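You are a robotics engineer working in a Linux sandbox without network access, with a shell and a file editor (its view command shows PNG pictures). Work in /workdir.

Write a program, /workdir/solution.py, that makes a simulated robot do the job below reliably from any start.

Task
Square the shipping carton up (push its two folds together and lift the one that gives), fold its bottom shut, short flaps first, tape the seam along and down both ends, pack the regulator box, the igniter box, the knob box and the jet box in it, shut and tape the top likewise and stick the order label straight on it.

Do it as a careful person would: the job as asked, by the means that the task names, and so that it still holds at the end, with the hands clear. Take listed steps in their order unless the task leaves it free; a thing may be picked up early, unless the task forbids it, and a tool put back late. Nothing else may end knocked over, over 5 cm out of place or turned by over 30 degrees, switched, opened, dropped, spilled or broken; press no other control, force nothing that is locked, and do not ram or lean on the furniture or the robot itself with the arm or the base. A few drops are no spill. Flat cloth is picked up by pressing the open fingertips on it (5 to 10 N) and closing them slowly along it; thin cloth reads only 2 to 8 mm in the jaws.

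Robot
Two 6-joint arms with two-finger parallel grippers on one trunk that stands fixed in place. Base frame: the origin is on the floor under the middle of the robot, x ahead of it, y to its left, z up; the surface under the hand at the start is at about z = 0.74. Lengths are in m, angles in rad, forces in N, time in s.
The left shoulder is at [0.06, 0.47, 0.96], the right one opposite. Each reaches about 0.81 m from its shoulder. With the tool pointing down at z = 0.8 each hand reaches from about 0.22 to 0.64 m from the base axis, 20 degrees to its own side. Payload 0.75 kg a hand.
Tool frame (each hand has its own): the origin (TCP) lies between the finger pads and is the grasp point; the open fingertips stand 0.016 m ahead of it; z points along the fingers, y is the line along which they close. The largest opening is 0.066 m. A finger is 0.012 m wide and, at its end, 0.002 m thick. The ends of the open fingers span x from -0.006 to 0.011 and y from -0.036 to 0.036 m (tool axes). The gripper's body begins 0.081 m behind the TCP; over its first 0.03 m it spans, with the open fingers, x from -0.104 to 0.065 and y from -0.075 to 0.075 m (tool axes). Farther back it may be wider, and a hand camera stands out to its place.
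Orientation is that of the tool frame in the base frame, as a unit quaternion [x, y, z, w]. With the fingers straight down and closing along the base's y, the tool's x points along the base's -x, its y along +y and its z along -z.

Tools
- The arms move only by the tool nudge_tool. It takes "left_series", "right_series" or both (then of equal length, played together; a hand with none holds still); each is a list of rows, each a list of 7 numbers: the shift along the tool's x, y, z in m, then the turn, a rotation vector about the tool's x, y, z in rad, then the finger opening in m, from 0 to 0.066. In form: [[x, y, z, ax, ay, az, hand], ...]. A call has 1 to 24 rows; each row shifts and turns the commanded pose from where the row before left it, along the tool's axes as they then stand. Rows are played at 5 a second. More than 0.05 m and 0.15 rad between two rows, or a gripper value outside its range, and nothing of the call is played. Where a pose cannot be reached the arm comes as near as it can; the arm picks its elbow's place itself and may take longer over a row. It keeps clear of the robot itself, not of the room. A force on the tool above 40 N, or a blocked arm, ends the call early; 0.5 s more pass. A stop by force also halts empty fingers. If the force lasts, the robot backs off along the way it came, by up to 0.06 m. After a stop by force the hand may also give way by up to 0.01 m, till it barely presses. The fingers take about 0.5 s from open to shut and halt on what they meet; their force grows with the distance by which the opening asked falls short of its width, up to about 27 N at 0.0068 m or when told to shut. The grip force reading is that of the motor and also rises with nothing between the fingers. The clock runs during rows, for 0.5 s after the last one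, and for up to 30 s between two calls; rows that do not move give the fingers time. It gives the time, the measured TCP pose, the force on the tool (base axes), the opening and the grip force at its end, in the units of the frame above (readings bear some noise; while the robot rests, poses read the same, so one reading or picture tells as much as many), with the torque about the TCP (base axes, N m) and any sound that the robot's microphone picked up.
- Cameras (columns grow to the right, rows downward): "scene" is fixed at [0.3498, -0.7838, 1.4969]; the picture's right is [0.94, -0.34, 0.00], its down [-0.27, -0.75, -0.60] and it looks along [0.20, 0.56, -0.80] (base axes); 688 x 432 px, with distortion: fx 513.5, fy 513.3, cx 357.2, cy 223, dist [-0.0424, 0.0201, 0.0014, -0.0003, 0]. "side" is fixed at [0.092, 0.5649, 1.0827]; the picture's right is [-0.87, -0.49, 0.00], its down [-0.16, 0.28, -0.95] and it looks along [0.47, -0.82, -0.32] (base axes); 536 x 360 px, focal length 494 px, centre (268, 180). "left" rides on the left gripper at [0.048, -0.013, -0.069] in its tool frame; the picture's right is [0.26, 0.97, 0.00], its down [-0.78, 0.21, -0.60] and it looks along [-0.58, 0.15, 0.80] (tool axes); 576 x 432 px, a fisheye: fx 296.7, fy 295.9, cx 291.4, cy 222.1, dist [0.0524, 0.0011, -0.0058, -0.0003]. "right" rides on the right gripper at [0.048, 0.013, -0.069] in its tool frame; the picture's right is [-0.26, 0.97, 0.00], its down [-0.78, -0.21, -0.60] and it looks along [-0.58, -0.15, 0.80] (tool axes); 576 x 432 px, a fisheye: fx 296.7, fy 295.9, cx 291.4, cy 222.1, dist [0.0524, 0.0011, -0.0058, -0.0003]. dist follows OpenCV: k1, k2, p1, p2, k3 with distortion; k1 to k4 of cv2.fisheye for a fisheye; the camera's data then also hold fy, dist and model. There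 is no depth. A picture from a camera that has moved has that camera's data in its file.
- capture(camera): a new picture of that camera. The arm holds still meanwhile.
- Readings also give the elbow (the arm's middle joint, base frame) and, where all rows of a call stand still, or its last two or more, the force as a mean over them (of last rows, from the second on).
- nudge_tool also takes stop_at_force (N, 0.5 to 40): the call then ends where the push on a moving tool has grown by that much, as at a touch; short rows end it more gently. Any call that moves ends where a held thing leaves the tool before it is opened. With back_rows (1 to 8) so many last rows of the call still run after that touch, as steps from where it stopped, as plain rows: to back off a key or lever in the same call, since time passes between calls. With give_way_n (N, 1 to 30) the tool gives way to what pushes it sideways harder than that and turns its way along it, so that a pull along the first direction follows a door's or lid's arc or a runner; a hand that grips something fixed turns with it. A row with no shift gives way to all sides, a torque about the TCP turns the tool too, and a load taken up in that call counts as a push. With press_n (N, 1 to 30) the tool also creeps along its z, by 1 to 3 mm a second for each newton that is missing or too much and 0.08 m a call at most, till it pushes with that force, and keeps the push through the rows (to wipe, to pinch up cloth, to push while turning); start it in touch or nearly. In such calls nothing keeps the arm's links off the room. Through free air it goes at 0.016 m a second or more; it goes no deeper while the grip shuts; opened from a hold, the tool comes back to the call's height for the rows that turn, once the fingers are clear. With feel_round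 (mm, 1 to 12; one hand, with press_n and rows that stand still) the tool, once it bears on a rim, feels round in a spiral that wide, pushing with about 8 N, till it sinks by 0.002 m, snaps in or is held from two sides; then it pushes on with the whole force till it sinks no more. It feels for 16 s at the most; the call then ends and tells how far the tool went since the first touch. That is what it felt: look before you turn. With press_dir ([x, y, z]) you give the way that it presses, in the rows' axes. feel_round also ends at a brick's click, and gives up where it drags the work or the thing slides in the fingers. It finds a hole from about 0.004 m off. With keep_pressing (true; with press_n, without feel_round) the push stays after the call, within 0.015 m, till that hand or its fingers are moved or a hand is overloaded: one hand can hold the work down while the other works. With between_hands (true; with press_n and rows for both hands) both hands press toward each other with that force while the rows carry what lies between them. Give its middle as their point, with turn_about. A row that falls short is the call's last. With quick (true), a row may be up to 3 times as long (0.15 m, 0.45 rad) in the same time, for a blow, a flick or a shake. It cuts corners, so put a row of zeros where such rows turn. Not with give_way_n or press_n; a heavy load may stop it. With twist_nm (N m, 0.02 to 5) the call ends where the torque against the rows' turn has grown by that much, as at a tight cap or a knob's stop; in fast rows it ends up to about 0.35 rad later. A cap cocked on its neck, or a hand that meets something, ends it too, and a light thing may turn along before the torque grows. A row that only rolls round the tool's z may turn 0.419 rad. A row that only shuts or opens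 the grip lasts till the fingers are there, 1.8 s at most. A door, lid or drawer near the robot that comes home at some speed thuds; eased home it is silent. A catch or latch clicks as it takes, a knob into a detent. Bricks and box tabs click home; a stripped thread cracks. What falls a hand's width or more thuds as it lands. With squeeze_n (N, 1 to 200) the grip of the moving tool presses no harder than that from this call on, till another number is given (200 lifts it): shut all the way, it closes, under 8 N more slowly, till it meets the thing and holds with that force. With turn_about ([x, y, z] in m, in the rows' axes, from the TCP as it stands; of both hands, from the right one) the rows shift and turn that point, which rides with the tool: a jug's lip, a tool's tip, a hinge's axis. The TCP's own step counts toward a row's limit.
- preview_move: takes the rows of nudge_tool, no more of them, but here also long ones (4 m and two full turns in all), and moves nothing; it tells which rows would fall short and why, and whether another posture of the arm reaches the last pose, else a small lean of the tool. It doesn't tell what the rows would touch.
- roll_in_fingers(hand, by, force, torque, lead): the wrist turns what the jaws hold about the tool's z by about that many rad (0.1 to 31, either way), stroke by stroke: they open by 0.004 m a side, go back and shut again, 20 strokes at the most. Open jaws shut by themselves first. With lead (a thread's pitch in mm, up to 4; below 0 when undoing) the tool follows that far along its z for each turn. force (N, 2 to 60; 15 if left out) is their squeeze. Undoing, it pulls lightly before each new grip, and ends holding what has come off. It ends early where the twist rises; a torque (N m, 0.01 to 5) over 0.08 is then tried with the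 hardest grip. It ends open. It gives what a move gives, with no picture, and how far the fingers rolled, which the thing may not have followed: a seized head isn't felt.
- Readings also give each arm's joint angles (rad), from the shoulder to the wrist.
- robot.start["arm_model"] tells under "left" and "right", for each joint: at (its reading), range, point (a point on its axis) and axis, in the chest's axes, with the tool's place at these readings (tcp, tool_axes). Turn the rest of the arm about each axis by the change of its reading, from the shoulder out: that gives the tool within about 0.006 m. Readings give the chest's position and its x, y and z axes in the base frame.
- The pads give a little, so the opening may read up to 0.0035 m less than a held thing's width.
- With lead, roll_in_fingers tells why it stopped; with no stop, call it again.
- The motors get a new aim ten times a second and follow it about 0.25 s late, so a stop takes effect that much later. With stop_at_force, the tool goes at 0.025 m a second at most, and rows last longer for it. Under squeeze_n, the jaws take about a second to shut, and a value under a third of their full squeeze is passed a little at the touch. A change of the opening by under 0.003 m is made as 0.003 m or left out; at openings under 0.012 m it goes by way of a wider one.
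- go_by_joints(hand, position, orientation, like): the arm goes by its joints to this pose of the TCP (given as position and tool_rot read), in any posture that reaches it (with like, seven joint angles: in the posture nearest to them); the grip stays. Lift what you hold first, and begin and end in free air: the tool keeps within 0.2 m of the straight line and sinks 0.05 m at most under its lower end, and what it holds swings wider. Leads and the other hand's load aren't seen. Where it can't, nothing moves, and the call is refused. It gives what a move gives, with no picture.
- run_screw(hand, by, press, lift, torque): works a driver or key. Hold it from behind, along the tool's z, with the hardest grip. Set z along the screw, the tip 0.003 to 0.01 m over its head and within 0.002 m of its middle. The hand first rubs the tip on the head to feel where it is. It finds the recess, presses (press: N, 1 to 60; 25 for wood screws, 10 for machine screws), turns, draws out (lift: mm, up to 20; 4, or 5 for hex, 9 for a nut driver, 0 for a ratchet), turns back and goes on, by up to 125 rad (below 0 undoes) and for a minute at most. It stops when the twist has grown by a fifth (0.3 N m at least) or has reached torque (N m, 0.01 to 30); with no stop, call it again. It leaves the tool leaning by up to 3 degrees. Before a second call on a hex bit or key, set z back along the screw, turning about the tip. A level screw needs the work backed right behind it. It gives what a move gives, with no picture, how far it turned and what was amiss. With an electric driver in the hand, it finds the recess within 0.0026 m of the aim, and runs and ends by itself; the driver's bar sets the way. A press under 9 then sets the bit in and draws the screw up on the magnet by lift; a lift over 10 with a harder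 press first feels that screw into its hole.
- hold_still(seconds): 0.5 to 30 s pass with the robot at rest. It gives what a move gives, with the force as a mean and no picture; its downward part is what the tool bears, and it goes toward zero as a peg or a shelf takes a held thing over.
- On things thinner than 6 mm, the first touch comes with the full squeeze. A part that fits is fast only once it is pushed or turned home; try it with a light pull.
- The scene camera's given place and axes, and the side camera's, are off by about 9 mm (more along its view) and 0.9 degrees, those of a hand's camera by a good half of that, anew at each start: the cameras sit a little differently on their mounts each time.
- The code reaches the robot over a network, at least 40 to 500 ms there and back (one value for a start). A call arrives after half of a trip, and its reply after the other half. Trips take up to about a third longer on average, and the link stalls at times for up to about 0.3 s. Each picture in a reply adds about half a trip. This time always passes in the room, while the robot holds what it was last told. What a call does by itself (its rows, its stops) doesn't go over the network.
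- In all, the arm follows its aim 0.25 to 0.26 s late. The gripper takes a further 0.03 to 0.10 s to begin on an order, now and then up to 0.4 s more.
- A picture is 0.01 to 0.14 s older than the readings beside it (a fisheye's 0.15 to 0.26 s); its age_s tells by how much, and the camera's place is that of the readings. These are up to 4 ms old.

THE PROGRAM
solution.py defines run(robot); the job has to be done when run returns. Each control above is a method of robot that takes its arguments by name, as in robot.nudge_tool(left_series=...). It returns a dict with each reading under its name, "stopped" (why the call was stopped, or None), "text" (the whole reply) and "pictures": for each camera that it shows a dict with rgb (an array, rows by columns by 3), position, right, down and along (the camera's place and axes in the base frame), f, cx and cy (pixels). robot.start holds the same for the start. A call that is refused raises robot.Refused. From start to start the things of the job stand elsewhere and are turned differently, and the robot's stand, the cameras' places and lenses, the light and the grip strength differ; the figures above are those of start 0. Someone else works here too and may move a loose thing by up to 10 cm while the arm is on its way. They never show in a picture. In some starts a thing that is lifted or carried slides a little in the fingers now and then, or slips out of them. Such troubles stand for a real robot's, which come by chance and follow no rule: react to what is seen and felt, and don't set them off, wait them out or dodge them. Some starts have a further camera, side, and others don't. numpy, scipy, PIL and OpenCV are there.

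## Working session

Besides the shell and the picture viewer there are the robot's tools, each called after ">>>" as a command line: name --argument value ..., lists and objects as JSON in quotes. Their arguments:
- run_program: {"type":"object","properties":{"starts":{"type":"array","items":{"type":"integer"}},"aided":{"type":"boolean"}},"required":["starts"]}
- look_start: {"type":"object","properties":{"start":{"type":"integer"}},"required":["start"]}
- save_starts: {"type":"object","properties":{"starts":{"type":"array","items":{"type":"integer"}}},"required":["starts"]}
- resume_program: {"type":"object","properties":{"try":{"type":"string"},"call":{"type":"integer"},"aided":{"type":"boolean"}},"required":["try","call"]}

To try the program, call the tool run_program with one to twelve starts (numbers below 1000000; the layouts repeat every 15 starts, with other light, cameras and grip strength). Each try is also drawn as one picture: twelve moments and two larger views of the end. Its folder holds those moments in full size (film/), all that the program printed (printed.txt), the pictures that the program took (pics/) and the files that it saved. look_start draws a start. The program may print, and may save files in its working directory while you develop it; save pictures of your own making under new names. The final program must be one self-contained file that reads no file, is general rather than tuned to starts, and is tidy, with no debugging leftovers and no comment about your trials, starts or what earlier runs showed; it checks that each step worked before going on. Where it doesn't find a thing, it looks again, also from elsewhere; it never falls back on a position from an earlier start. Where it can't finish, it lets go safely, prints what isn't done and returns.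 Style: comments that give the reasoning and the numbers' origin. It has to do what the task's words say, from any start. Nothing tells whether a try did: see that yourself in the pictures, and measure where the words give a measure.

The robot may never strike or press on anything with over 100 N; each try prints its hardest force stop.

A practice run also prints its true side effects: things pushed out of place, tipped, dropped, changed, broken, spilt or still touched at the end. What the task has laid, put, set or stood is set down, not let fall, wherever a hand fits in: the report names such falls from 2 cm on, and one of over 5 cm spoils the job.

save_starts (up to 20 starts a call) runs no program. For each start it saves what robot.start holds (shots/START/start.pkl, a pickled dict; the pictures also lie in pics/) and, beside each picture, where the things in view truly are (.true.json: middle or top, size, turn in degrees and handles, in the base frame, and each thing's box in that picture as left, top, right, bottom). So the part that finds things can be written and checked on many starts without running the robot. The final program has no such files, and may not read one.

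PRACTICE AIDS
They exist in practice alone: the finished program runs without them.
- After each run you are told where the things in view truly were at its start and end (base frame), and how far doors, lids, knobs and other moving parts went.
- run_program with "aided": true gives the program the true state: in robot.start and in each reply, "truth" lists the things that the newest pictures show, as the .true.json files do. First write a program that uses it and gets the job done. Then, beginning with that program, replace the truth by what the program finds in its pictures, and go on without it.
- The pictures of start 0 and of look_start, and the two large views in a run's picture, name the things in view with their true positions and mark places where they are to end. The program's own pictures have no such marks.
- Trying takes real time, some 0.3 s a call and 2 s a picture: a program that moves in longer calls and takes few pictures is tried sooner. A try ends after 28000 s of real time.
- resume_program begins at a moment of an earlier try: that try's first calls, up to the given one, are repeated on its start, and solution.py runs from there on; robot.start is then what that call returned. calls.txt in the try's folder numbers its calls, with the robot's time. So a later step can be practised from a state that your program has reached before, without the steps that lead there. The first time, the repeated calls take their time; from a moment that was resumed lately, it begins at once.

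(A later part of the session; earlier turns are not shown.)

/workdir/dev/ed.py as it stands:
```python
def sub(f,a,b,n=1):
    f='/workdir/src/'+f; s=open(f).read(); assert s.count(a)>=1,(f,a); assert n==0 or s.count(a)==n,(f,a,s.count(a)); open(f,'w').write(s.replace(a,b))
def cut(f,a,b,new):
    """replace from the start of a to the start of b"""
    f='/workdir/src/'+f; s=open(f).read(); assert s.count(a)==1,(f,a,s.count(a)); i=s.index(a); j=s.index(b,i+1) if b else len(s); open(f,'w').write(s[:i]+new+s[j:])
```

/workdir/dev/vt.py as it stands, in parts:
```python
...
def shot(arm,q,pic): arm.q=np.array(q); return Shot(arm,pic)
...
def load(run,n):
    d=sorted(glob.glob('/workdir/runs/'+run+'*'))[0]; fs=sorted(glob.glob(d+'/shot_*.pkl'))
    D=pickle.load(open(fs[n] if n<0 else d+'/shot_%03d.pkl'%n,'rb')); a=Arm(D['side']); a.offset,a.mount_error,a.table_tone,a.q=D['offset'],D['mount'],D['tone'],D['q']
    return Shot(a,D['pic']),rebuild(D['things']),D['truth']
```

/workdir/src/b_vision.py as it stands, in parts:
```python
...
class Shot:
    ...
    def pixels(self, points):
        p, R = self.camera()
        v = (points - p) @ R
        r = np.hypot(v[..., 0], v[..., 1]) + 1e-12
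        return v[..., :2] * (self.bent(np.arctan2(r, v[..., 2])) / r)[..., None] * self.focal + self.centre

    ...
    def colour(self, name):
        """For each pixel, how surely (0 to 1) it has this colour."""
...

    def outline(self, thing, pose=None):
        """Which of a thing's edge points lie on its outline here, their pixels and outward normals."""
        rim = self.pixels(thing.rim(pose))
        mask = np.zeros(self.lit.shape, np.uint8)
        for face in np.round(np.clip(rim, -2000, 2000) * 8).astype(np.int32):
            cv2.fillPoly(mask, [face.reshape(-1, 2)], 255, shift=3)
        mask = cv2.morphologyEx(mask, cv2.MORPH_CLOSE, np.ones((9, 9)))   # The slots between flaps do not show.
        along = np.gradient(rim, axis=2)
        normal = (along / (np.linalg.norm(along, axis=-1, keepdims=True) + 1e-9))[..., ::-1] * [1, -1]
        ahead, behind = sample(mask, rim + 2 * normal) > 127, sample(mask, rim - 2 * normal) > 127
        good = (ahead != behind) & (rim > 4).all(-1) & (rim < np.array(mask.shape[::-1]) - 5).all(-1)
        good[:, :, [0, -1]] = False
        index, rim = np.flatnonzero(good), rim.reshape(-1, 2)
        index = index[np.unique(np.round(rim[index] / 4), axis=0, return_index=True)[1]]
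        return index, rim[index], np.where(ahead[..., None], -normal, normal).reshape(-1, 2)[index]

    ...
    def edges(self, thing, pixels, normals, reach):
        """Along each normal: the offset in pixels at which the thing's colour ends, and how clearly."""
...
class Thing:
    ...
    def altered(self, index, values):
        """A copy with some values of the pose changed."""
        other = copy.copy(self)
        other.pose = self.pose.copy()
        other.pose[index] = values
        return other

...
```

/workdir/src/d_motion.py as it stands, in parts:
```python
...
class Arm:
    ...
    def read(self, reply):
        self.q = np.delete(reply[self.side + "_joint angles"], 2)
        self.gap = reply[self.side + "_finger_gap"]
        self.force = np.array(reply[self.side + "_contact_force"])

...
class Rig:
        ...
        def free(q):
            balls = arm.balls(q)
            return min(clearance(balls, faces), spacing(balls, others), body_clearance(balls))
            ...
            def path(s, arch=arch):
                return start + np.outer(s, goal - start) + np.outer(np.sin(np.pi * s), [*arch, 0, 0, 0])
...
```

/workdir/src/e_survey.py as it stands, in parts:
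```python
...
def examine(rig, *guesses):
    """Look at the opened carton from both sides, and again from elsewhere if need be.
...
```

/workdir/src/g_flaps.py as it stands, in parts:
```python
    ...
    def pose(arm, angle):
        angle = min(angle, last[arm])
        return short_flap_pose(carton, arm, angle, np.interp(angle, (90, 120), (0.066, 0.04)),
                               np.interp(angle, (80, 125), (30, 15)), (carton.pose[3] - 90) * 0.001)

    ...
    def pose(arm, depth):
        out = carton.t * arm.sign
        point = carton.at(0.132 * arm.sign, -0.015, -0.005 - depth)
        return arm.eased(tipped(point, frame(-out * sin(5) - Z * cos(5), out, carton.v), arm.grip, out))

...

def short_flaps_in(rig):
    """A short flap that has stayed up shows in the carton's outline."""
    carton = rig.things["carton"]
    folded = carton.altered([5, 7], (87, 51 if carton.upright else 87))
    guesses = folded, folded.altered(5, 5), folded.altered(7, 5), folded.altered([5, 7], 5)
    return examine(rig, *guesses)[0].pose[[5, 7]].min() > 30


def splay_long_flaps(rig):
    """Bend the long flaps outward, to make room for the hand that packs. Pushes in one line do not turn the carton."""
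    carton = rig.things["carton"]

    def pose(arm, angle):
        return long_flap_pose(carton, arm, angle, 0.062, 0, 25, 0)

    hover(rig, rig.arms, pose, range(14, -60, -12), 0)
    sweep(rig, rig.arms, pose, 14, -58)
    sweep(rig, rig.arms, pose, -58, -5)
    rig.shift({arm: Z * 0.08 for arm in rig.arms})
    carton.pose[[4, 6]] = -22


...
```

```bash
cd /workdir; cat > dev/sum <<'E'
#!/bin/bash
# sum RUN : mishaps of all starts of a run
cd /workdir; for d in runs/$1_*; do echo "== $d"; RUN=$(basename $d) dev/lg "STEP|MISHAP|AGAIN|TROUBLE|stroke|taped|askew|NO CHAIN|stopped|SAVED" 130 | awk '/^STEP/{s=$2; next} /^SAVED/{if($2!="gun")c=$2"@"$5; else g=$5; next} {print "[" s " from " c "] " $0}'; done
E
chmod +x dev/sum; dev/sum 098
```

```text
== runs/098_start2
[5 from 4@165] 390 l [0.307 -0.034 0.917] miss [9 -3 11] [-1 -2 0] F [2 -5 4] g 29.0 stopped in row 4 (left hand): the held thing left the tool; 
[5 from 4@165] 390 r [0.483 -0.165 0.916] miss [-3 10 10] [1 -1 3] F [2 1 3] g 29.7 stopped in row 4 (left hand): the held thing left the tool; t
[5 from 4@165] stopped in row 4 (left hand): the held thing left the tool; the commanded pose is now the measured one [array([1.13, 0.7 , 0.98, -
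[5 from 4@165] 393 l [0.302 -0.03 0.914] miss [7 -2 9] [-1 -1 0] F [3 -8 4] g 20.7 stopped in row 4 (right hand): the held thing left the tool; t
[5 from 4@165] 393 r [0.484 -0.166 0.915] miss [-6 12 10] [1 -1 1] F [3 2 2] g 20.0 stopped in row 4 (right hand): the held thing left the tool; 
[5 from 4@165] stopped in row 4 (right hand): the held thing left the tool; the commanded pose is now the measured one [array([1.13, 0.68, 1.02, 
[5 from 4@165] 393 l [0.302 -0.03 0.914] miss [0 0 0] [0 0 0] F [3 -8 4] g 20.7 stopped in row 4 (right hand): the held thing left the tool; the 
[5 from 4@165] 393 r [0.484 -0.166 0.915] miss [0 0 0] [0 0 0] F [3 2 2] g 20.0 stopped in row 4 (right hand): the held thing left the tool; the 
[5 from 4@165] 394 l [0.3 -0.03 0.914] miss [9 -3 10] [-1 -1 -1] F [2 -1 3] g 15.4 stopped in row 2 (right hand): the held thing left the tool; t
[5 from 4@165] 394 r [0.487 -0.17 0.916] miss [-5 10 12] [1 -1 1] F [0 2 1] g 15.2 stopped in row 2 (right hand): the held thing left the tool; t
[5 from 4@165] stopped in row 2 (right hand): the held thing left the tool; the commanded pose is now the measured one [array([1.14, 0.68, 1.03, 
[5 from 4@165] 395 l [0.301 -0.029 0.915] miss [9 -3 10] [-1 -1 0] F [3 -8 5] g 14.1 stopped in row 2 (right hand): the held thing left the tool;
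[5 from 4@165] 395 r [0.487 -0.171 0.916] miss [-5 9 12] [1 -1 1] F [3 1 0] g 13.4 stopped in row 2 (right hand): the held thing left the tool; t
[5 from 4@165] stopped in row 2 (right hand): the held thing left the tool; the commanded pose is now the measured one [array([1.13, 0.68, 1.03, 
[5 from 4@165] AGAIN fold the short bottom flaps
[5 from 4@165] 453 l [0.301 -0.028 0.915] miss [5 -3 10] [-1 -1 0] F [-2 6 -4] g 18.9 stopped in row 3 (left hand): the held thing left the tool;
[5 from 4@165] 453 r [0.481 -0.171 0.916] miss [-5 12 10] [1 -1 1] F [4 3 4] g 19.4 stopped in row 3 (left hand): the held thing left the tool; t
[5 from 4@165] stopped in row 3 (left hand): the held thing left the tool; the commanded pose is now the measured one [array([1.13, 0.67, 1.03, -
[5 from 4@165] 455 l [0.3 -0.027 0.914] miss [5 -4 9] [-2 -1 0] F [4 -9 7] g 14.5 stopped in row 3 (right hand): the held thing left the tool; th
[5 from 4@165] 455 r [0.484 -0.174 0.914] miss [-4 11 9] [1 -1 2] F [4 4 2] g 12.8 stopped in row 3 (right hand): the held thing left the tool; t
[5 from 4@165] stopped in row 3 (right hand): the held thing left the tool; the commanded pose is now the measured one [array([1.13, 0.66, 1.07, 
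[5 from 4@165] 455 l [0.3 -0.027 0.914] miss [0 0 0] [0 0 0] F [4 -9 7] g 14.5 stopped in row 3 (right hand): the held thing left the tool; the c
[5 from 4@165] 455 r [0.484 -0.174 0.914] miss [0 0 0] [0 0 0] F [4 4 2] g 12.8 stopped in row 3 (right hand): the held thing left the tool; the 
[5 from 4@165] AGAIN fold the short bottom flaps
[5 from 4@165] 509 l [0.308 -0.024 0.915] miss [8 -3 9] [-1 -1 0] F [-2 6 -2] g 28.6 stopped in row 4 (left hand): the held thing left the tool; 
[5 from 4@165] 509 r [0.475 -0.167 0.916] miss [-4 9 10] [1 -1 2] F [4 2 5] g 29.3 stopped in row 4 (left hand): the held thing left the tool; th
[5 from 4@165] stopped in row 4 (left hand): the held thing left the tool; the commanded pose is now the measured one [array([1.12, 0.67, 1.04, -
[5 from 4@165] 511 l [0.304 -0.019 0.913] miss [7 -1 8] [-1 -1 0] F [-1 1 1] g 18.7 stopped in row 4 (left hand): the held thing left the tool; t
[5 from 4@165] 511 r [0.478 -0.169 0.916] miss [-5 10 10] [1 -1 1] F [4 3 3] g 19.1 stopped in row 4 (left hand): the held thing left the tool; t
[5 from 4@165] stopped in row 4 (left hand): the held thing left the tool; the commanded pose is now the measured one [array([1.12, 0.65, 1.08, -
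[5 from 4@165] 511 l [0.304 -0.019 0.913] miss [0 0 0] [0 0 0] F [-1 1 1] g 18.7 stopped in row 4 (left hand): the held thing left the tool; the 
[5 from 4@165] 511 r [0.478 -0.169 0.916] miss [0 0 0] [0 0 0] F [4 3 3] g 19.1 stopped in row 4 (left hand): the held thing left the tool; the c
[5 from 4@165] 512 l [0.303 -0.02 0.914] miss [9 -4 10] [-1 -2 0] F [1 0 0] g 15.2 stopped in row 2 (right hand): the held thing left the tool; t
[5 from 4@165] 512 r [0.481 -0.171 0.916] miss [-4 10 11] [1 -1 1] F [2 3 4] g 15.0 stopped in row 2 (right hand): the held thing left the tool; 
[5 from 4@165] stopped in row 2 (right hand): the held thing left the tool; the commanded pose is now the measured one [array([1.12, 0.65, 1.09, 
[5 from 4@165] 513 l [0.301 -0.019 0.914] miss [8 -3 10] [-1 -1 0] F [1 -1 2] g 14.3 stopped in row 2 (left hand): the held thing left the tool; 
[5 from 4@165] 513 r [0.479 -0.171 0.915] miss [-6 10 10] [1 -1 1] F [0 2 3] g 14.5 stopped in row 2 (left hand): the held thing left the tool; t
[5 from 4@165] stopped in row 2 (left hand): the held thing left the tool; the commanded pose is now the measured one [array([1.12, 0.64, 1.1 , -
[5 from 4@165] 515 l [0.301 -0.018 0.913] miss [8 -2 8] [-1 -1 0] F [0 0 2] g 14.1 stopped in row 4 (left hand): the held thing left the tool; th
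[5 from 4@165] 515 r [0.479 -0.171 0.914] miss [-6 11 9] [1 0 1] F [2 3 4] g 14.3 stopped in row 4 (left hand): the held thing left the tool; the
[5 from 4@165] stopped in row 4 (left hand): the held thing left the tool; the commanded pose is now the measured one [array([1.12, 0.64, 1.1 , -
[5 from 4@165] AGAIN fold the short bottom flaps
[5 from 4@165] AGAIN fold the short bottom flaps
[5 from 4@165] AGAIN fold the short bottom flaps
[5 from 4@165] TROUBLE it did not work in 5 attempts
== runs/098_start4
[5 from 4@129] 331 l [0.296 -0.03 0.915] miss [4 -4 10] [-1 -1 0] F [1 -2 4] g 30.3 stopped in row 4 (right hand): the held thing left the tool; 
[5 from 4@129] 331 r [0.47 -0.171 0.91] miss [-5 6 4] [1 0 0] F [-1 0 3] g 30.3 stopped in row 4 (right hand): the held thing left the tool; the 
[5 from 4@129] stopped in row 4 (right hand): the held thing left the tool; the commanded pose is now the measured one [array([1.14, 0.68, 1.03, 
[5 from 4@129] 333 l [0.294 -0.025 0.915] miss [6 -2 9] [-1 -1 0] F [2 -3 0] g 19.2 stopped in row 3 (right hand): the held thing left the tool; 
[5 from 4@129] 333 r [0.472 -0.17 0.907] miss [-7 9 2] [1 0 0] F [0 0 0] g 19.2 stopped in row 3 (right hand): the held thing left the tool; the 
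[5 from 4@129] stopped in row 3 (right hand): the held thing left the tool; the commanded pose is now the measured one [array([1.15, 0.66, 1.07, 
[5 from 4@129] 336 l [0.293 -0.024 0.914] miss [8 -3 9] [-1 -1 0] F [1 -4 4] g 15.0 stopped in row 2 (left hand): the held thing left the tool; t
[5 from 4@129] 336 r [0.475 -0.174 0.907] miss [-6 8 2] [1 0 1] F [-1 0 2] g 14.1 stopped in row 2 (left hand): the held thing left the tool; the
[5 from 4@129] stopped in row 2 (left hand): the held thing left the tool; the commanded pose is now the measured one [array([1.15, 0.65, 1.09, -
[5 from 4@129] 337 l [0.293 -0.024 0.914] miss [7 -2 9] [-1 -1 0] F [3 -5 6] g 15.0 stopped in row 1 (right hand): the held thing left the tool; 
[5 from 4@129] 337 r [0.476 -0.173 0.908] miss [-5 9 3] [1 0 1] F [-2 1 2] g 14.1 stopped in row 1 (right hand): the held thing left the tool; th
[5 from 4@129] stopped in row 1 (right hand): the held thing left the tool; the commanded pose is now the measured one [array([1.15, 0.65, 1.09, 
[5 from 4@129] 337 l [0.293 -0.024 0.914] miss [0 0 0] [0 0 0] F [3 -5 6] g 15.0 stopped in row 1 (right hand): the held thing left the tool; the
[5 from 4@129] 337 r [0.476 -0.173 0.908] miss [0 0 0] [0 0 0] F [-2 1 2] g 14.1 stopped in row 1 (right hand): the held thing left the tool; the
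[5 from 4@129] AGAIN fold the short bottom flaps
[5 from 4@129] 392 l [0.305 -0.027 0.913] miss [7 -4 8] [-1 -1 0] F [3 -4 2] g 29.1 stopped in row 4 (left hand): the held thing left the tool; t
[5 from 4@129] 392 r [0.472 -0.172 0.907] miss [-5 6 2] [0 0 1] F [-1 0 -1] g 29.1 stopped in row 4 (left hand): the held thing left the tool; th
[5 from 4@129] stopped in row 4 (left hand): the held thing left the tool; the commanded pose is now the measured one [array([1.13, 0.68, 1.03, -
[5 from 4@129] 395 l [0.301 -0.021 0.913] miss [6 -2 7] [-1 -1 0] F [3 -4 2] g 19.5 stopped in row 4 (left hand): the held thing left the tool; t
[5 from 4@129] 395 r [0.474 -0.171 0.907] miss [-8 9 2] [1 0 1] F [-1 0 1] g 21.0 stopped in row 4 (left hand): the held thing left the tool; the
[5 from 4@129] stopped in row 4 (left hand): the held thing left the tool; the commanded pose is now the measured one [array([1.13, 0.66, 1.08, -
[5 from 4@129] 395 l [0.301 -0.021 0.913] miss [0 0 0] [0 0 0] F [3 -4 2] g 19.5 stopped in row 4 (left hand): the held thing left the tool; the 
[5 from 4@129] 395 r [0.474 -0.171 0.907] miss [0 0 0] [0 0 0] F [-1 0 1] g 21.0 stopped in row 4 (left hand): the held thing left the tool; the 
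[5 from 4@129] 396 l [0.299 -0.021 0.912] miss [7 -4 8] [-1 -1 0] F [1 -4 2] g 12.6 stopped in row 2 (right hand): the held thing left the tool; 
[5 from 4@129] 396 r [0.477 -0.175 0.908] miss [-7 8 3] [0 0 1] F [3 3 3] g 15.3 stopped in row 2 (right hand): the held thing left the tool; the
[5 from 4@129] stopped in row 2 (right hand): the held thing left the tool; the commanded pose is now the measured one [array([1.13, 0.65, 1.09, 
[5 from 4@129] AGAIN fold the short bottom flaps
[5 from 4@129] 457 l [0.304 -0.023 0.91] miss [6 -1 5] [-1 -2 0] F [2 -3 3] g 14.7 stopped in row 3 (left hand): the held thing left the tool; th
[5 from 4@129] 457 r [0.482 -0.18 0.907] miss [-7 7 2] [0 1 1] F [0 1 1] g 13.8 stopped in row 3 (left hand): the held thing left the tool; the c
[5 from 4@129] stopped in row 3 (left hand): the held thing left the tool; the commanded pose is now the measured one [array([1.13, 0.66, 1.07, -
[5 from 4@129] 457 l [0.304 -0.023 0.91] miss [0 0 0] [0 0 0] F [2 -3 3] g 14.7 stopped in row 3 (left hand): the held thing left the tool; the c
[5 from 4@129] 457 r [0.482 -0.18 0.907] miss [0 0 0] [0 0 0] F [0 1 1] g 13.8 stopped in row 3 (left hand): the held thing left the tool; the co
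[6 from 5@206] stroke rip | rip rip snap | |
[6 from 5@206] taped [0.08 0 1] False
[6 from 5@206] AGAIN shut and tape the bottom
[6 from 5@206] stroke rip | rip rip, rip, rip rip, rip rip, rip, rip | rip |
[6 from 5@206] taped [1 1 1] True
[15 from 14@532] 1267 l [0.286 -0.02 0.833] miss [4 -2 10] [-1 -1 0] F [0 -4 2] g 18.9 stopped in row 3 (left hand): the held thing left the tool; 
[15 from 14@532] stopped in row 3 (left hand): the held thing left the tool; the commanded pose is now the measured one [array([1.16, 0.72, 1.25, -
[15 from 14@532] 1270 l [0.282 -0.018 0.831] miss [2 -3 9] [-2 -1 0] F [2 -2 2] g 14.7 stopped in row 3 (left hand): the held thing left the tool; 
[15 from 14@532] stopped in row 3 (left hand): the held thing left the tool; the commanded pose is now the measured one [array([1.16, 0.7 , 1.28, -
[15 from 14@532] 1270 l [0.282 -0.018 0.831] miss [0 0 0] [0 0 0] F [2 -2 2] g 14.7 stopped in row 3 (left hand): the held thing left the tool; the
[15 from 14@532] AGAIN fold the short top flaps
[15 from 14@532] 1329 l [0.282 -0.015 0.826] miss [5 -2 3] [0 -1 0] F [0 -2 -2] g 18.9 stopped in row 3 (left hand): the held thing left the tool; 
[15 from 14@532] stopped in row 3 (left hand): the held thing left the tool; the commanded pose is now the measured one [array([1.16, 0.71, 1.28, -
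[15 from 14@532] 1332 l [0.278 -0.011 0.822] miss [3 0 0] [0 0 0] F [2 -3 1] g 13.5 stopped in row 3 (left hand): the held thing left the tool; the
[15 from 14@532] stopped in row 3 (left hand): the held thing left the tool; the commanded pose is now the measured one [array([1.16, 0.71, 1.3 , -
[15 from 14@532] 1332 l [0.278 -0.011 0.822] miss [0 0 0] [0 0 0] F [2 -3 1] g 13.5 stopped in row 3 (left hand): the held thing left the tool; the
[15 from 14@532] AGAIN fold the short top flaps
[15 from 14@532] 1390 l [0.275 -0.012 0.827] miss [3 -4 5] [-1 -1 0] F [-1 -2 0] g 19.5 stopped in row 3 (left hand): the held thing left the tool;
[15 from 14@532] stopped in row 3 (left hand): the held thing left the tool; the commanded pose is now the measured one [array([1.17, 0.69, 1.32, -
[16 from 15@605] stroke rip | rip rip, rip rip, rip rip, rip, rip | rip rip |
[16 from 15@605] taped [1 1 1] True
[17 from 16@697] askew 0.6107716227952835
== runs/098_start6
[1 from 0@47] 122 l [0.346 0.096 0.856] miss [1 0 -10] [0 0 0] F [1 -3 1] g 0.0 stopped in row 11 (left hand): the held thing left the tool; the
[1 from 0@47] stopped in row 11 (left hand): the held thing left the tool; the commanded pose is now the measured one [array([0.92, 0.52, 1.51, 
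[1 from 0@47] MISHAP stopped in row 11 (left hand): the held thing left the tool; the commanded pose is now the measured one
[1 from 0@47] AGAIN make room
[5 from 4@171] 415 l [0.309 -0.032 0.916] miss [10 -2 9] [-1 -1 1] F [3 -8 7] g 44.9 stopped in row 4 (right hand): the held thing left the tool;
[5 from 4@171] 415 r [0.469 -0.164 0.91] miss [-3 6 3] [1 0 0] F [0 0 0] g 44.5 stopped in row 4 (right hand): the held thing left the tool; the 
[5 from 4@171] stopped in row 4 (right hand): the held thing left the tool; the commanded pose is now the measured one [array([1.14, 0.71, 0.97, 
[5 from 4@171] 417 l [0.3 -0.029 0.917] miss [7 -4 11] [-2 -1 0] F [4 -6 5] g 29.3 stopped in row 3 (right hand): the held thing left the tool; t
[5 from 4@171] 417 r [0.472 -0.167 0.91] miss [-5 7 4] [1 0 1] F [0 0 2] g 29.3 stopped in row 3 (right hand): the held thing left the tool; the 
[5 from 4@171] stopped in row 3 (right hand): the held thing left the tool; the commanded pose is now the measured one [array([1.15, 0.67, 1.04, 
[5 from 4@171] 420 l [0.298 -0.023 0.915] miss [8 -2 10] [-2 -1 0] F [3 -8 5] g 20.3 stopped in row 4 (right hand): the held thing left the tool;
[5 from 4@171] 420 r [0.475 -0.169 0.908] miss [-6 8 3] [1 0 1] F [-1 0 0] g 20.3 stopped in row 4 (right hand): the held thing left the tool; th
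[5 from 4@171] stopped in row 4 (right hand): the held thing left the tool; the commanded pose is now the measured one [array([1.15, 0.64, 1.1 , 
[5 from 4@171] 420 l [0.298 -0.023 0.915] miss [0 0 0] [0 0 0] F [3 -8 5] g 20.3 stopped in row 4 (right hand): the held thing left the tool; the
[5 from 4@171] 420 r [0.475 -0.169 0.908] miss [0 0 0] [0 0 0] F [-1 0 0] g 20.3 stopped in row 4 (right hand): the held thing left the tool; the
[5 from 4@171] 421 l [0.296 -0.023 0.914] miss [9 -3 9] [-1 -1 0] F [2 -5 4] g 12.9 stopped in row 2 (right hand): the held thing left the tool; 
[5 from 4@171] 421 r [0.478 -0.172 0.909] miss [-6 8 4] [0 0 1] F [4 3 1] g 16.0 stopped in row 2 (right hand): the held thing left the tool; the
[5 from 4@171] stopped in row 2 (right hand): the held thing left the tool; the commanded pose is now the measured one [array([1.15, 0.64, 1.1 , 
[5 from 4@171] 424 l [0.296 -0.022 0.912] miss [8 -2 7] [-1 -2 0] F [4 -8 6] g 14.0 stopped in row 7 (right hand): the held thing left the tool; 
[5 from 4@171] 424 r [0.478 -0.171 0.91] miss [-6 8 4] [1 0 1] F [0 0 1] g 14.0 stopped in row 7 (right hand): the held thing left the tool; the 
[5 from 4@171] stopped in row 7 (right hand): the held thing left the tool; the commanded pose is now the measured one [array([1.15, 0.64, 1.11, 
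[5 from 4@171] 424 l [0.296 -0.022 0.912] miss [0 0 0] [0 0 0] F [4 -8 6] g 14.0 stopped in row 7 (right hand): the held thing left the tool; the
[5 from 4@171] 424 r [0.478 -0.171 0.91] miss [0 0 0] [0 0 0] F [0 0 1] g 14.0 stopped in row 7 (right hand): the held thing left the tool; the c
[6 from 5@199] stroke rip | rip rip, rip, rip, rip rip, rip rip, rip, rip | rip |
[6 from 5@199] taped [1 1 0] True
[6 from 5@199] AGAIN shut and tape the bottom
[6 from 5@199] stroke rip, rip | snap | rip |
[6 from 5@199] taped [1 1 0] False
[6 from 5@199] AGAIN shut and tape the bottom
[6 from 5@199] stroke rip, rip | rip, rip rip, rip rip, rip, rip | rip rip |
[6 from 5@199] taped [1 1 0.18] True
[6 from 5@199] AGAIN shut and tape the bottom
[6 from 5@199] stroke rip | rip rip, rip, rip rip, rip rip, rip, rip | rip |
[6 from 5@199] taped [1 1 0.09] True
[6 from 5@199] AGAIN shut and tape the bottom
[6 from 5@199] stroke rip | rip rip, rip, rip rip, rip rip, rip, rip | rip rip |
[6 from 5@199] taped [1 1 0] True
[6 from 5@199] AGAIN shut and tape the bottom
[6 from 5@199] TROUBLE it did not work in 5 attempts
== runs/098_start8
[5 from 4@138] 330 l [0.298 -0.026 0.916] miss [8 -3 10] [-1 -1 0] F [0 1 1] g 29.3 stopped in row 3 (right hand): the held thing left the tool; 
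[5 from 4@138] 330 r [0.471 -0.161 0.916] miss [-6 8 10] [1 -1 1] F [3 3 3] g 28.9 stopped in row 3 (right hand): the held thing left the tool; t
[5 from 4@138] stopped in row 3 (right hand): the held thing left the tool; the commanded pose is now the measured one [array([1.14, 0.66, 1.06, 
[5 from 4@138] 332 l [0.295 -0.021 0.914] miss [8 -2 9] [-1 -1 0] F [5 -9 6] g 20.9 stopped in row 3 (left hand): the held thing left the tool; t
[5 from 4@138] 332 r [0.475 -0.163 0.916] miss [-5 9 11] [1 -1 1] F [2 2 5] g 20.1 stopped in row 3 (left hand): the held thing left the tool; th
[5 from 4@138] stopped in row 3 (left hand): the held thing left the tool; the commanded pose is now the measured one [array([1.14, 0.64, 1.11, -
[5 from 4@138] 334 l [0.295 -0.021 0.914] miss [9 -2 9] [-1 -1 0] F [3 -8 7] g 19.4 stopped in row 1 (right hand): the held thing left the tool; 
[5 from 4@138] 334 r [0.476 -0.162 0.916] miss [-4 10 10] [1 0 1] F [3 2 4] g 20.1 stopped in row 1 (right hand): the held thing left the tool; t
[5 from 4@138] stopped in row 1 (right hand): the held thing left the tool; the commanded pose is now the measured one [array([1.14, 0.64, 1.11, 
[5 from 4@138] 334 l [0.295 -0.021 0.914] miss [0 0 0] [0 0 0] F [3 -8 7] g 19.4 stopped in row 1 (right hand): the held thing left the tool; the
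[5 from 4@138] 334 r [0.476 -0.162 0.916] miss [0 0 0] [0 0 0] F [3 2 4] g 20.1 stopped in row 1 (right hand): the held thing left the tool; the 
[5 from 4@138] 335 l [0.294 -0.021 0.914] miss [9 -4 9] [-1 -2 0] F [4 -8 6] g 14.8 stopped in row 2 (right hand): the held thing left the tool; 
[5 from 4@138] 335 r [0.479 -0.166 0.915] miss [-4 8 10] [1 -1 1] F [3 2 2] g 13.7 stopped in row 2 (right hand): the held thing left the tool; t
[5 from 4@138] stopped in row 2 (right hand): the held thing left the tool; the commanded pose is now the measured one [array([1.14, 0.64, 1.11, 
[5 from 4@138] AGAIN fold the short bottom flaps
[5 from 4@138] 394 l [0.295 -0.029 0.914] miss [7 -2 9] [-1 -1 0] F [-1 2 2] g 31.2 stopped in row 3 (right hand): the held thing left the tool; 
[5 from 4@138] 394 r [0.472 -0.165 0.915] miss [-4 8 9] [1 -1 1] F [3 2 4] g 28.9 stopped in row 3 (right hand): the held thing left the tool; th
[5 from 4@138] stopped in row 3 (right hand): the held thing left the tool; the commanded pose is now the measured one [array([1.15, 0.67, 1.04, 
[5 from 4@138] 398 l [0.289 -0.023 0.911] miss [6 -1 6] [-1 -1 0] F [2 -6 5] g 12.9 stopped in row 2 (right hand): the held thing left the tool; 
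[5 from 4@138] 398 r [0.475 -0.167 0.914] miss [-6 11 9] [1 0 1] F [2 3 3] g 14.8 stopped in row 2 (right hand): the held thing left the tool; th
[5 from 4@138] stopped in row 2 (right hand): the held thing left the tool; the commanded pose is now the measured one [array([1.15, 0.64, 1.11, 
[5 from 4@138] AGAIN fold the short bottom flaps
[5 from 4@138] 453 l [0.304 -0.031 0.916] miss [7 -5 11] [-2 -1 0] F [3 -6 6] g 29.3 stopped in row 3 (left hand): the held thing left the tool; 
[5 from 4@138] 453 r [0.466 -0.179 0.917] miss [-3 10 11] [1 -1 1] F [2 2 4] g 28.9 stopped in row 3 (left hand): the held thing left the tool; t
[5 from 4@138] stopped in row 3 (left hand): the held thing left the tool; the commanded pose is now the measured one [array([1.13, 0.68, 1.02, -
[5 from 4@138] 457 l [0.297 -0.023 0.913] miss [5 -2 8] [-1 -1 0] F [4 -8 4] g 12.9 stopped in row 3 (left hand): the held thing left the tool; t
[5 from 4@138] 457 r [0.469 -0.183 0.915] miss [-6 12 10] [2 -1 2] F [4 2 1] g 14.1 stopped in row 3 (left hand): the held thing left the tool; t
[5 from 4@138] stopped in row 3 (left hand): the held thing left the tool; the commanded pose is now the measured one [array([1.14, 0.64, 1.1 , -
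[5 from 4@138] 457 l [0.297 -0.023 0.913] miss [0 0 0] [0 0 0] F [4 -8 4] g 12.9 stopped in row 3 (left hand): the held thing left the tool; the 
[5 from 4@138] 457 r [0.469 -0.183 0.915] miss [0 0 0] [0 0 0] F [4 2 1] g 14.1 stopped in row 3 (left hand): the held thing left the tool; the c
[6 from 5@217] stroke rip | rip rip, rip, rip rip, rip rip, rip, rip | rip rip |
[6 from 5@217] taped [1 1 0.91] True
[15 from 14@458] 1044 l [0.297 -0.027 0.826] miss [7 -3 4] [0 0 0] F [0 0 4] g 31.5 stopped in row 3 (left hand): the held thing left the tool; the
[15 from 14@458] stopped in row 3 (left hand): the held thing left the tool; the commanded pose is now the measured one [array([1.14, 0.77, 1.17, -
[15 from 14@458] 1048 l [0.287 -0.021 0.826] miss [3 -2 4] [-1 0 0] F [3 -4 2] g 15.6 stopped in row 2 (left hand): the held thing left the tool; t
[15 from 14@458] stopped in row 2 (left hand): the held thing left the tool; the commanded pose is now the measured one [array([1.15, 0.73, 1.24, -
[16 from 15@482] stroke rip | rip rip, rip, rip rip, rip rip, rip, rip | rip |
[16 from 15@482] taped [1 1 1] True
[17 from 16@572] askew 0.6498276762099522
```

View /workdir/runs/098_start8/film.png

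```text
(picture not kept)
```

```bash
cd /workdir; sed -i 's/|stopped|SAVED/|SAVED/' dev/sum; RUN=098_start2 dev/lg 'STEP|shot|locate|scores|flaps|truth' 150 | awk '/STEP 5/,0' | head -24; RUN=098_start4 dev/lg 'STEP|shot|locate|scores|flaps|truth' 150 | awk '/STEP 15/,/STEP 16/' | head -12
```

```text
STEP 5 fold the short bottom flaps
shot 30 left [0.82 0.16 1.31 0.29 1.36 -0.32]
shot 31 right [0.33 -0.16 1.76 0.48 1.45 -0.55]
 locate carton [0.8 276] [0.401 -0.093 140.105 88.998 0.806 87 -0.883 87.089] moved [-0.028 -1.352 -2.486]
 locate carton [0.83 279] [0.401 -0.093 140.067 88.983 0.8 7.004 -0.692 87.081] moved [-0.062 -1.264 -2.524]
 locate carton [0.75 243] [0.401 -0.092 139.978 88.984 0.407 87 -0.861 10.322] moved [-0.2 -1.063 -2.613]
 locate carton [0.77 243] [0.401 -0.092 140.003 88.925 0.452 7.03 -0.537 10.369] moved [-0.161 -1.095 -2.588]
 scores [208 220 163 169]
 flaps [89 1 9 -1 87]
 >> truth [0.35, -0.16, 0.876] -39.0 90 lbf=97 lw=88 rbf=98 rw=88
AGAIN fold the short bottom flaps
shot 32 left [0.83 0.17 1.3 0.28 1.37 -0.31]
shot 33 right [0.33 -0.17 1.75 0.47 1.46 -0.55]
 locate carton [0.81 290] [0.399 -0.088 139.418 88.955 1.309 87 -0.754 87.148] moved [-1.723 4.513 -0.639]
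 locate carton [0.83 293] [0.399 -0.088 139.391 88.95 1.316 7.792 -0.742 87.148] moved [-1.705 4.583 -0.665]
 locate carton [0.76 246] [0.399 -0.087 139.133 88.78 0.333 87 -0.627 7.449] moved [-1.93 5.105 -0.924]
 locate carton [0.76 246] [0.399 -0.088 139.284 88.95 0.398 7.963 -0.272 8.135] moved [-1.884 4.673 -0.773]
 scores [224 232 169 169]
 flaps [89 1 10 -1 87]
 >> truth [0.347, -0.154, 0.876] -40.0 90 lbf=97 lw=88 rbf=97 rw=88
AGAIN fold the short bottom flaps
shot 34 left [0.82 0.14 1.34 0.3 1.35 -0.33]
shot 35 right [0.35 -0.17 1.75 0.46 1.44 -0.54]
 locate carton [0.8 276] [0.396 -0.087 138.678 89.439 1.363 87 -0.618 87.035] moved [-2.791 0.032 -0.626]
STEP 15 fold the short top flaps
shot 74 left [0.83 0.12 1.6 0.3 1.14 -0.34]
shot 75 right [0.37 -0.17 1.98 0.51 1.27 -0.7]
 locate carton [0.69 226] [0.383 -0.08 140.934 92.812 -22.481 87.167 -23.343 54.986] moved [-5.473 1.241 -1.226]
 locate carton [0.72 224] [0.383 -0.079 140.922 93.113 -22.3 5.449 -22.284 54.617] moved [-6.018 1.632 -1.238]
 locate carton [0.57 181] [0.389 -0.081 142.16 90 -22.29 87 -22.591 5] moved [0 0 0]
 locate carton [0.54 165] [0.389 -0.081 142.16 90 -22.29 5 -22.591 5] moved [0 0 0]
 scores [125 137 0 0]
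 flaps [93 -22 6 -23 55]
 >> truth [0.434, -0.009, 0.792] -39.0 90 bbf=90 btf=-23 ftf=-26 lbf=90 ltf=88 lw=88 rtf=52 rw=88
AGAIN fold the short top flaps
shot 76 left [0.84 0.1 1.62 0.3 1.13 -0.35]
```

```bash
cd /workdir; cat > /tmp/e.py <<'E'
exec(open('/workdir/dev/ed.py').read())
cut('b_vision.py','    def outline(self','        along = np.gradient','''    def silhouette(self, rim):
        """The mask of all faces, given by the pixels along their edges."""
        mask = np.zeros(self.lit.shape, np.uint8)
        for face in np.round(np.clip(rim, -2000, 2000) * 8).astype(np.int32):
            cv2.fillPoly(mask, [face.reshape(-1, 2)], 255, shift=3)
        return cv2.morphologyEx(mask, cv2.MORPH_CLOSE, np.ones((9, 9)))   # The slots between flaps do not show.

    def outline(self, thing, pose=None):
        """Which of a thing's edge points lie on its outline here, their pixels and outward normals."""
        rim = self.pixels(thing.rim(pose))
        mask = self.silhouette(rim)
''')
cut('g_flaps.py','def short_flaps_in(','def splay_long','''def short_flaps_in(rig):
    """A short flap that has stayed up shows as card where the folded carton would leave the view free."""
    carton = rig.things["carton"]
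    folded = carton.altered([5, 7], (87, 51 if carton.upright else 87))
    carton, shots = examine(rig, folded, folded.altered(5, 5), folded.altered(7, 5))
    for index in (5, 7):
        down, up = (carton.altered(index, angle).rim() for angle in (folded.pose[index], 5))
        beyond = [shot.colour("card")[shot.silhouette(shot.pixels(up)) > shot.silhouette(shot.pixels(down))] for shot in shots]
        share = sum(map(np.sum, beyond)) / (sum(map(len, beyond)) + 100)
        log("   flap", index, round(share, 2), list(map(len, beyond)))  #D
        carton.pose[index] = 5 if share > 0.4 else folded.pose[index]
    return carton.pose[[5, 7]].min() > 30


''')
E
python3 /tmp/e.py; cat > /tmp/t.py <<'E'
exec(open('/workdir/dev/vt.py').read())
import subprocess,re
out=[]
def log(*a):
    if a[0]=="   flap": out.append(a[2:])
for run in sorted(glob.glob('runs/098*'))+sorted(glob.glob('runs/094*'))+['runs/096_start1']:
    step=0; seen=set()
    for l in open(run+'/log.txt'):
        if l.startswith('STEP'): step=int(l.split()[1])
        if l.startswith('shot') and step in (4,5,14,15) and 'left' in l and step not in seen:
            seen.add(step); n=int(l.split()[1]); name=os.path.basename(run)
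            a,t,T=load(name,n); b,_,T2=load(name,n+1); T={**T,**T2}
            class R: things=t; state=lambda s,x:0; arms=[a.arm,b.arm]; view=lambda s,arm,*x: a if arm is a.arm else b
            out.clear(); w='top' if step>10 else 'bottom'
            try: r=short_flaps_in(R())
            except Trouble as e: r=e
            print(name,step,r,[(round(float(s),2),n) for s,n in out],[round(T.get(f'{k} {w} flap',{'now':-99})['now']) for k in ('left','right')])
E
python3 /tmp/t.py
```

```text
098_start2 4 False [(0.09, [14, 2898]), (0.7, [5178, 1413])] [1, 0]
098_start2 5 True [(0.06, [11, 3584]), (0.08, [5385, 738])] [97, 98]
098_start4 4 False [(0.39, [19, 3508]), (0.69, [5455, 510])] [0, 0]
098_start4 5 True [(0.08, [9, 3188]), (0.08, [5672, 800])] [88, 94]
098_start4 14 False [(0.64, [7, 4546]), (0.54, [5406, 1896])] [0, 0]
098_start4 15 True [(0.05, [10, 4828]), (0.08, [5869, 1855])] [88, 52]
098_start6 4 False [(0.23, [11, 3556]), (0.85, [5508, 550])] [0, 0]
098_start6 5 True [(0.11, [16, 3384]), (0.09, [5320, 1045])] [98, 98]
098_start8 4 False [(0.34, [20, 3206]), (0.87, [5613, 1007])] [1, 0]
098_start8 5 True [(0.22, [15, 3369]), (0.17, [5316, 1128])] [97, 98]
098_start8 14 False [(0.63, [6, 4562]), (0.82, [5285, 2118])] [0, 0]
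098_start8 15 True [(0.28, [7, 4980]), (0.14, [5967, 1670])] [91, 53]
094_start0 4 False [(0.51, [14, 3428]), (0.56, [5348, 536])] [1, 0]
094_start0 5 True [(0.12, [16, 2993]), (0.13, [5737, 840])] [93, 90]
094_start1 4 False [(0.23, [13, 3064]), (0.62, [5645, 326])] [0, 0]
094_start1 5 True [(0.05, [9, 3118]), (0.08, [5579, 813])] [98, 98]
094_start12 4 False [(0.35, [9, 3369]), (0.91, [5430, 676])] [0, 0]
094_start12 5 True [(0.18, [10, 3254]), (0.12, [5348, 1211])] [97, 98]
094_start3 4 False [(0.38, [10, 3418]), (0.88, [5464, 709])] [0, 0]
094_start3 5 True [(0.18, [6, 3350]), (0.08, [5207, 842])] [92, 92]
096_start1 14 False [(0.56, [3, 4242]), (0.5, [5195, 1760])] [-2, 0]
096_start1 15 True [(0.01, [5, 4438]), (0.16, [5895, 1631])] [90, 56]
```

```bash
cd /workdir; RUN=098_start4 dev/lg 'STEP|gun |roller|stroke|heard|~' 170 | awk '/STEP 6/,/stroke/' | grep -v 'locate' | cut -c1-130; echo; RUN=098_start6 dev/lg 'STEP|gun |roller|stroke|heard|shot|taped' 170 | awk '/STEP 6/,/taped/' | tail -18 | cut -c1-130
```

```text
STEP 6 shut and tape the bottom
 ~ 487 bbf -0>27; fbf -2>36
 ~ 491 carton [3 4 0] 0; bbf 27>89; fbf 36>91
 ~ 496 lbf 103>95
 ~ 528 red tape gun [-85 66 113] 19
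 ~ 534 red tape gun [-40 -22 61] 104
 ~ 539 red tape gun [38 -17 7] -72
SAVED gun 098_start4 call 234
 ~ 543 red tape gun [-2 -4 151] 18
 ~ 547 red tape gun [133 321 -2] 54
 ~ 548 red tape gun [2 -4 1] -5
 roller 4 -2 seam -3 tilt 3.6 0.92 47 0.28
 gun roller [-117 8 48] believed [-113 9 41] lean -14 tilt 2.9 yaw 0.7 twist [0 -1 0] F [11 3 -1]
 ~ 551 red tape gun [-3 2 5] 15
 roller -5 3 seam -3 tilt -0.4 0.92 48 0.28
 gun roller [-111 1 54] believed [-109 -2 50] lean -15 tilt -0.0 yaw -0.2 twist [0 0 -1] F [-9 -3 -9]
 ~ 554 red tape gun [47 -37 -32] -1
 gun roller [-156 1 33] believed [-151 -1 30] lean -22 tilt -0.1 yaw -0.8 twist [0 0 0] F [-13 -2 -8]
 ~ 557 red tape gun [7 -3 -74] 0
 heard: rip
 ~ 560 red tape gun [-28 18 6] -1
 gun roller [-135 0 -40] believed [-118 -2 -34] lean -20 tilt 0.1 yaw 0.3 twist [0 0 5] F [14 -3 -2]
 heard: rip
 ~ 563 red tape gun [-4 1 38] 0
 gun roller [-133 -2 -3] believed [-115 -5 4] lean -19 tilt 0.1 yaw -0.2 twist [0 0 5] F [3 -3 -9]
 ~ 568 red tape gun [-22 24 33] -1
 heard: rip
 ~ 570 red tape gun [3 -3 -16] 19
 gun roller [-134 -2 -4] believed [-127 -6 -4] lean -6 tilt -1.9 yaw 0.1 twist [0 1 1] F [3 -3 0]
 heard: rip
 ~ 575 red tape gun [-61 50 26] 147
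 gun roller [-119 -25 10] believed [-68 -5 5] lean 20 tilt -9.9 yaw -7.2 twist [-8 -7 14] F [10 1 4]
 ~ 576 carton [-5 7 0] 0; red tape gun [-3 4 0] -2
 heard: snap
 ~ 588 red tape gun [-83 60 -1] -52
 gun roller [14 -47 16] believed [21 0 6] lean 7 tilt -16.6 yaw 1.2 twist [0 -16 -2] F [7 5 2]
 ~ 593 red tape gun [-96 75 0] 16
 gun roller [106 -66 17] believed [116 -4 0] lean 19 tilt -21.4 yaw 5.5 twist [0 -21 0] F [-1 -8 -4]
 ~ 598 red tape gun [-81 63 -6] 24
 ~ 601 red tape gun [-24 21 -39] 4
 gun roller [151 -63 -2] believed [153 0 -12] lean 58 tilt -10.9 yaw 16.8 twist [0 -21 -1] F [1 -11 -6]
 ~ 607 red tape gun [24 -29 -7] -9
 gun roller [142 -70 -25] believed [116 1 -13] lean 44 tilt -11.1 yaw 21.6 twist [5 -26 -11] F [-5 14 -3]
 gun roller [144 -71 -26] believed [114 5 -14] lean 44 tilt -11.1 yaw 24.0 twist [6 -29 -11] F [-4 6 3]
 ~ 613 red tape gun [6 -7 5] -3
 gun roller [142 -73 -23] believed [107 2 -9] lean 41 tilt -13.0 yaw 23.7 twist [5 -29 -13] F [-5 14 -4]
 gun roller [142 -72 -23] believed [105 4 -8] lean 41 tilt -12.1 yaw 25.0 twist [6 -30 -13] F [-4 8 3]
 ~ 620 red tape gun [5 -6 4] -3
 gun roller [144 -72 -20] believed [98 1 -5] lean 38 tilt -14.0 yaw 26.1 twist [6 -31 -14] F [-4 13 -3]
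 gun roller [145 -73 -22] believed [96 4 -6] lean 39 tilt -14.0 yaw 27.2 twist [6 -32 -14] F [-4 6 0]
 ~ 624 carton [-3 -13 0] 1; red tape gun [0 -3 -9] -5
 gun roller [146 -73 -22] believed [89 4 -18] lean 41 tilt -16.0 yaw 33.8 twist [6 -39 -11] F [-3 6 3]
 ~ 630 carton [4 6 0] 0; red tape gun [42 -23 6] -22
 ~ 631 red tape gun [7 -5 -3] -7
 gun roller [171 -56 -30] believed [167 1 -48] lean 5 tilt -25.0 yaw 5.9 twist [0 -26 -2] F [3 9 -3]
 ~ 634 red tape gun [-57 47 -1] 1
 gun roller [243 -53 -31] believed [239 0 -50] lean 6 tilt -24.9 yaw 5.5 twist [-1 -26 -2] F [1 -9 -6]
stroke rip | rip rip snap | |

 ~ 585 red tape gun [58 -39 21] 8
 gun roller [178 4 -45] believed [168 -2 -47] lean 6 tilt 1.0 yaw 0.3 twist [0 1 -3] F [1 8 -4]
 heard: snap
 ~ 588 red tape gun [-61 44 2] 3
 gun roller [252 4 -43] believed [242 -1 -45] lean 6 tilt 1.1 yaw -0.1 twist [0 1 -2] F [1 -7 -7]
stroke rip | rip rip, rip, rip, rip rip, rip rip, rip, rip | rip |
 ~ 598 red tape gun [-34 -42 119] -1; rack post [0 -50 0] 0
 ~ 602 red tape gun [250 -536 -15] 122
 ~ 608 red tape gun [-28 7 -193] 68
 ~ 614 red tape gun [13 45 -19] -98
 ~ 616 red tape gun [20 -1 -46] -37
 ~ 622 red tape gun [85 -34 -106] -23
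 ~ 623 red tape gun [5 -1 -3] 0
shot 39 left [0.83 0.16 1.36 0.23 1.32 -0.32]
shot 40 right [0.35 -0.14 1.75 0.5 1.44 -0.51]
shot 41 left [1.4 0.26 1.51 -0.64 1.1 0.58]
shot 42 right [0.19 0.77 0.78 0.84 1.9 -0.35]
taped [1 1 0] True
```

```bash
cd /workdir; RUN=098_start6 dev/lg 'STEP|gun r|roller|stroke|heard|shot|taped' 170 | awk '/STEP 6/,/taped/' | head -16 | cut -c1-130;  RUN=098_start6 dev/lg 'shot.*right .0.1|taped' 30 | tr '\n' ';'; cat dev/tp.py
```

```text
STEP 6 shut and tape the bottom
shot 34 right [0.15 0.57 0.82 0.83 2.13 -0.07]
shot 35 right [-0.18 0.37 1.26 0.1 1.68 -0.09]
shot 36 right [-0.27 0.17 2.13 0.74 0.33 2.12]
shot 37 left [1.13 0.65 1.12 -0.42 0.76 0.6]
 roller 2 -1 seam -5 tilt 2.1 0.9 47 0.38
 gun roller [-108 8 46] believed [-112 5 43] lean -14 tilt 2.3 yaw 1.3 twist [0 1 0] F [9 3 -2]
shot 38 left [1.13 0.66 1.12 -0.42 0.76 0.6]
 roller -3 0 seam -5 tilt 0.0 0.9 47 0.39
 gun roller [-105 3 47] believed [-109 2 43] lean -14 tilt 0.2 yaw 0.9 twist [0 1 0] F [1 0 -2]
 gun roller [-146 4 33] believed [-149 2 31] lean -22 tilt 0.9 yaw 0.2 twist [0 1 0] F [-11 -1 -8]
 heard: rip
 gun roller [-134 -1 -41] believed [-120 -4 -33] lean -18 tilt 1.9 yaw 0.8 twist [0 1 6] F [15 -2 -4]
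 heard: rip
 gun roller [-135 -4 -6] believed [-120 -6 3] lean -17 tilt 1.1 yaw 0.5 twist [0 1 6] F [6 -3 -8]
 heard: rip
shot 27 right [0.1 -0.09 1.84 ;shot 29 right [0.18 -0.16 1.76;shot 34 right [0.15 0.57 0.82 ;shot 42 right [0.19 0.77 0.78 ;taped [1 1 0] True;shot 43 right [0.13 0.4 1.06 0;shot 51 right [0.19 0.78 0.75 ;taped [1 1 0] False;shot 52 right [0.13 0.41 1.05 ;shot 60 right [0.18 0.82 0.69 ;taped [1 1 0.18] True;shot 61 right [0.14 0.42 1.03 ;shot 68 right [0.19 0.81 0.71 ;taped [1 1 0.09] True;shot 69 right [0.13 0.42 1.04 ;shot 77 right [0.18 0.83 0.68 ;taped [1 1 0] True;exec(open('/workdir/dev/vt.py').read())
ims=[]
for n in map(int,sys.argv[2:]):
    s,things,T=load(sys.argv[1],n); c=things['carton']; sg=s.arm.sign
    im=(255*(np.clip(s.rgb[...,::-1],0,255)/255)**0.7).astype(np.uint8).copy(); m=cv2.cvtColor((s.colour('tape')*255).astype(np.uint8),cv2.COLOR_GRAY2BGR)
    for line in ([c.at(a*sg) for a in np.arange(0,0.12,0.008)],[c.at(0.1235*sg,0,-d) for d in np.arange(0.008,0.031,0.004)]):
        px=s.pixels(np.array(line)); print(n,sample(s.tone,px)[::3].round(2).tolist())
        for p in px:
            for i in (im,m): cv2.circle(i,tuple(p.round().astype(int)),1,(255,0,0),-1)
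    ims+= [im[20:300,130:450],m[20:300,130:450]]
sheet(ims,4)
```

```bash
cd /workdir; python3 dev/tp.py 098_start6 42 68
```

```text
42 [[0.30000001192092896, 0.2800000011920929, -0.05000000074505806], [0.20999999344348907, 0.1599999964237213, -0.029999999329447746], [0.10999999940395355, 0.05999999865889549, -0.009999999776482582], [0.10000000149011612, 0.03999999910593033, -0.009999999776482582], [0.27000001072883606, 0.23999999463558197, -0.03999999910593033]]
42 [[0.38999998569488525, 0.36000001430511475, -0.36000001430511475], [0.38999998569488525, 0.3400000035762787, -0.3499999940395355]]
68 [[0.3100000023841858, 0.27000001072883606, -0.05999999865889549], [0.20000000298023224, 0.1599999964237213, -0.019999999552965164], [0.10000000149011612, 0.03999999910593033, -0.019999999552965164], [0.09000000357627869, 0.03999999910593033, -0.009999999776482582], [0.27000001072883606, 0.23999999463558197, -0.05000000074505806]]
68 [[0.3799999952316284, 0.36000001430511475, -0.3499999940395355], [0.3799999952316284, 0.3400000035762787, -0.3400000035762787]]
```

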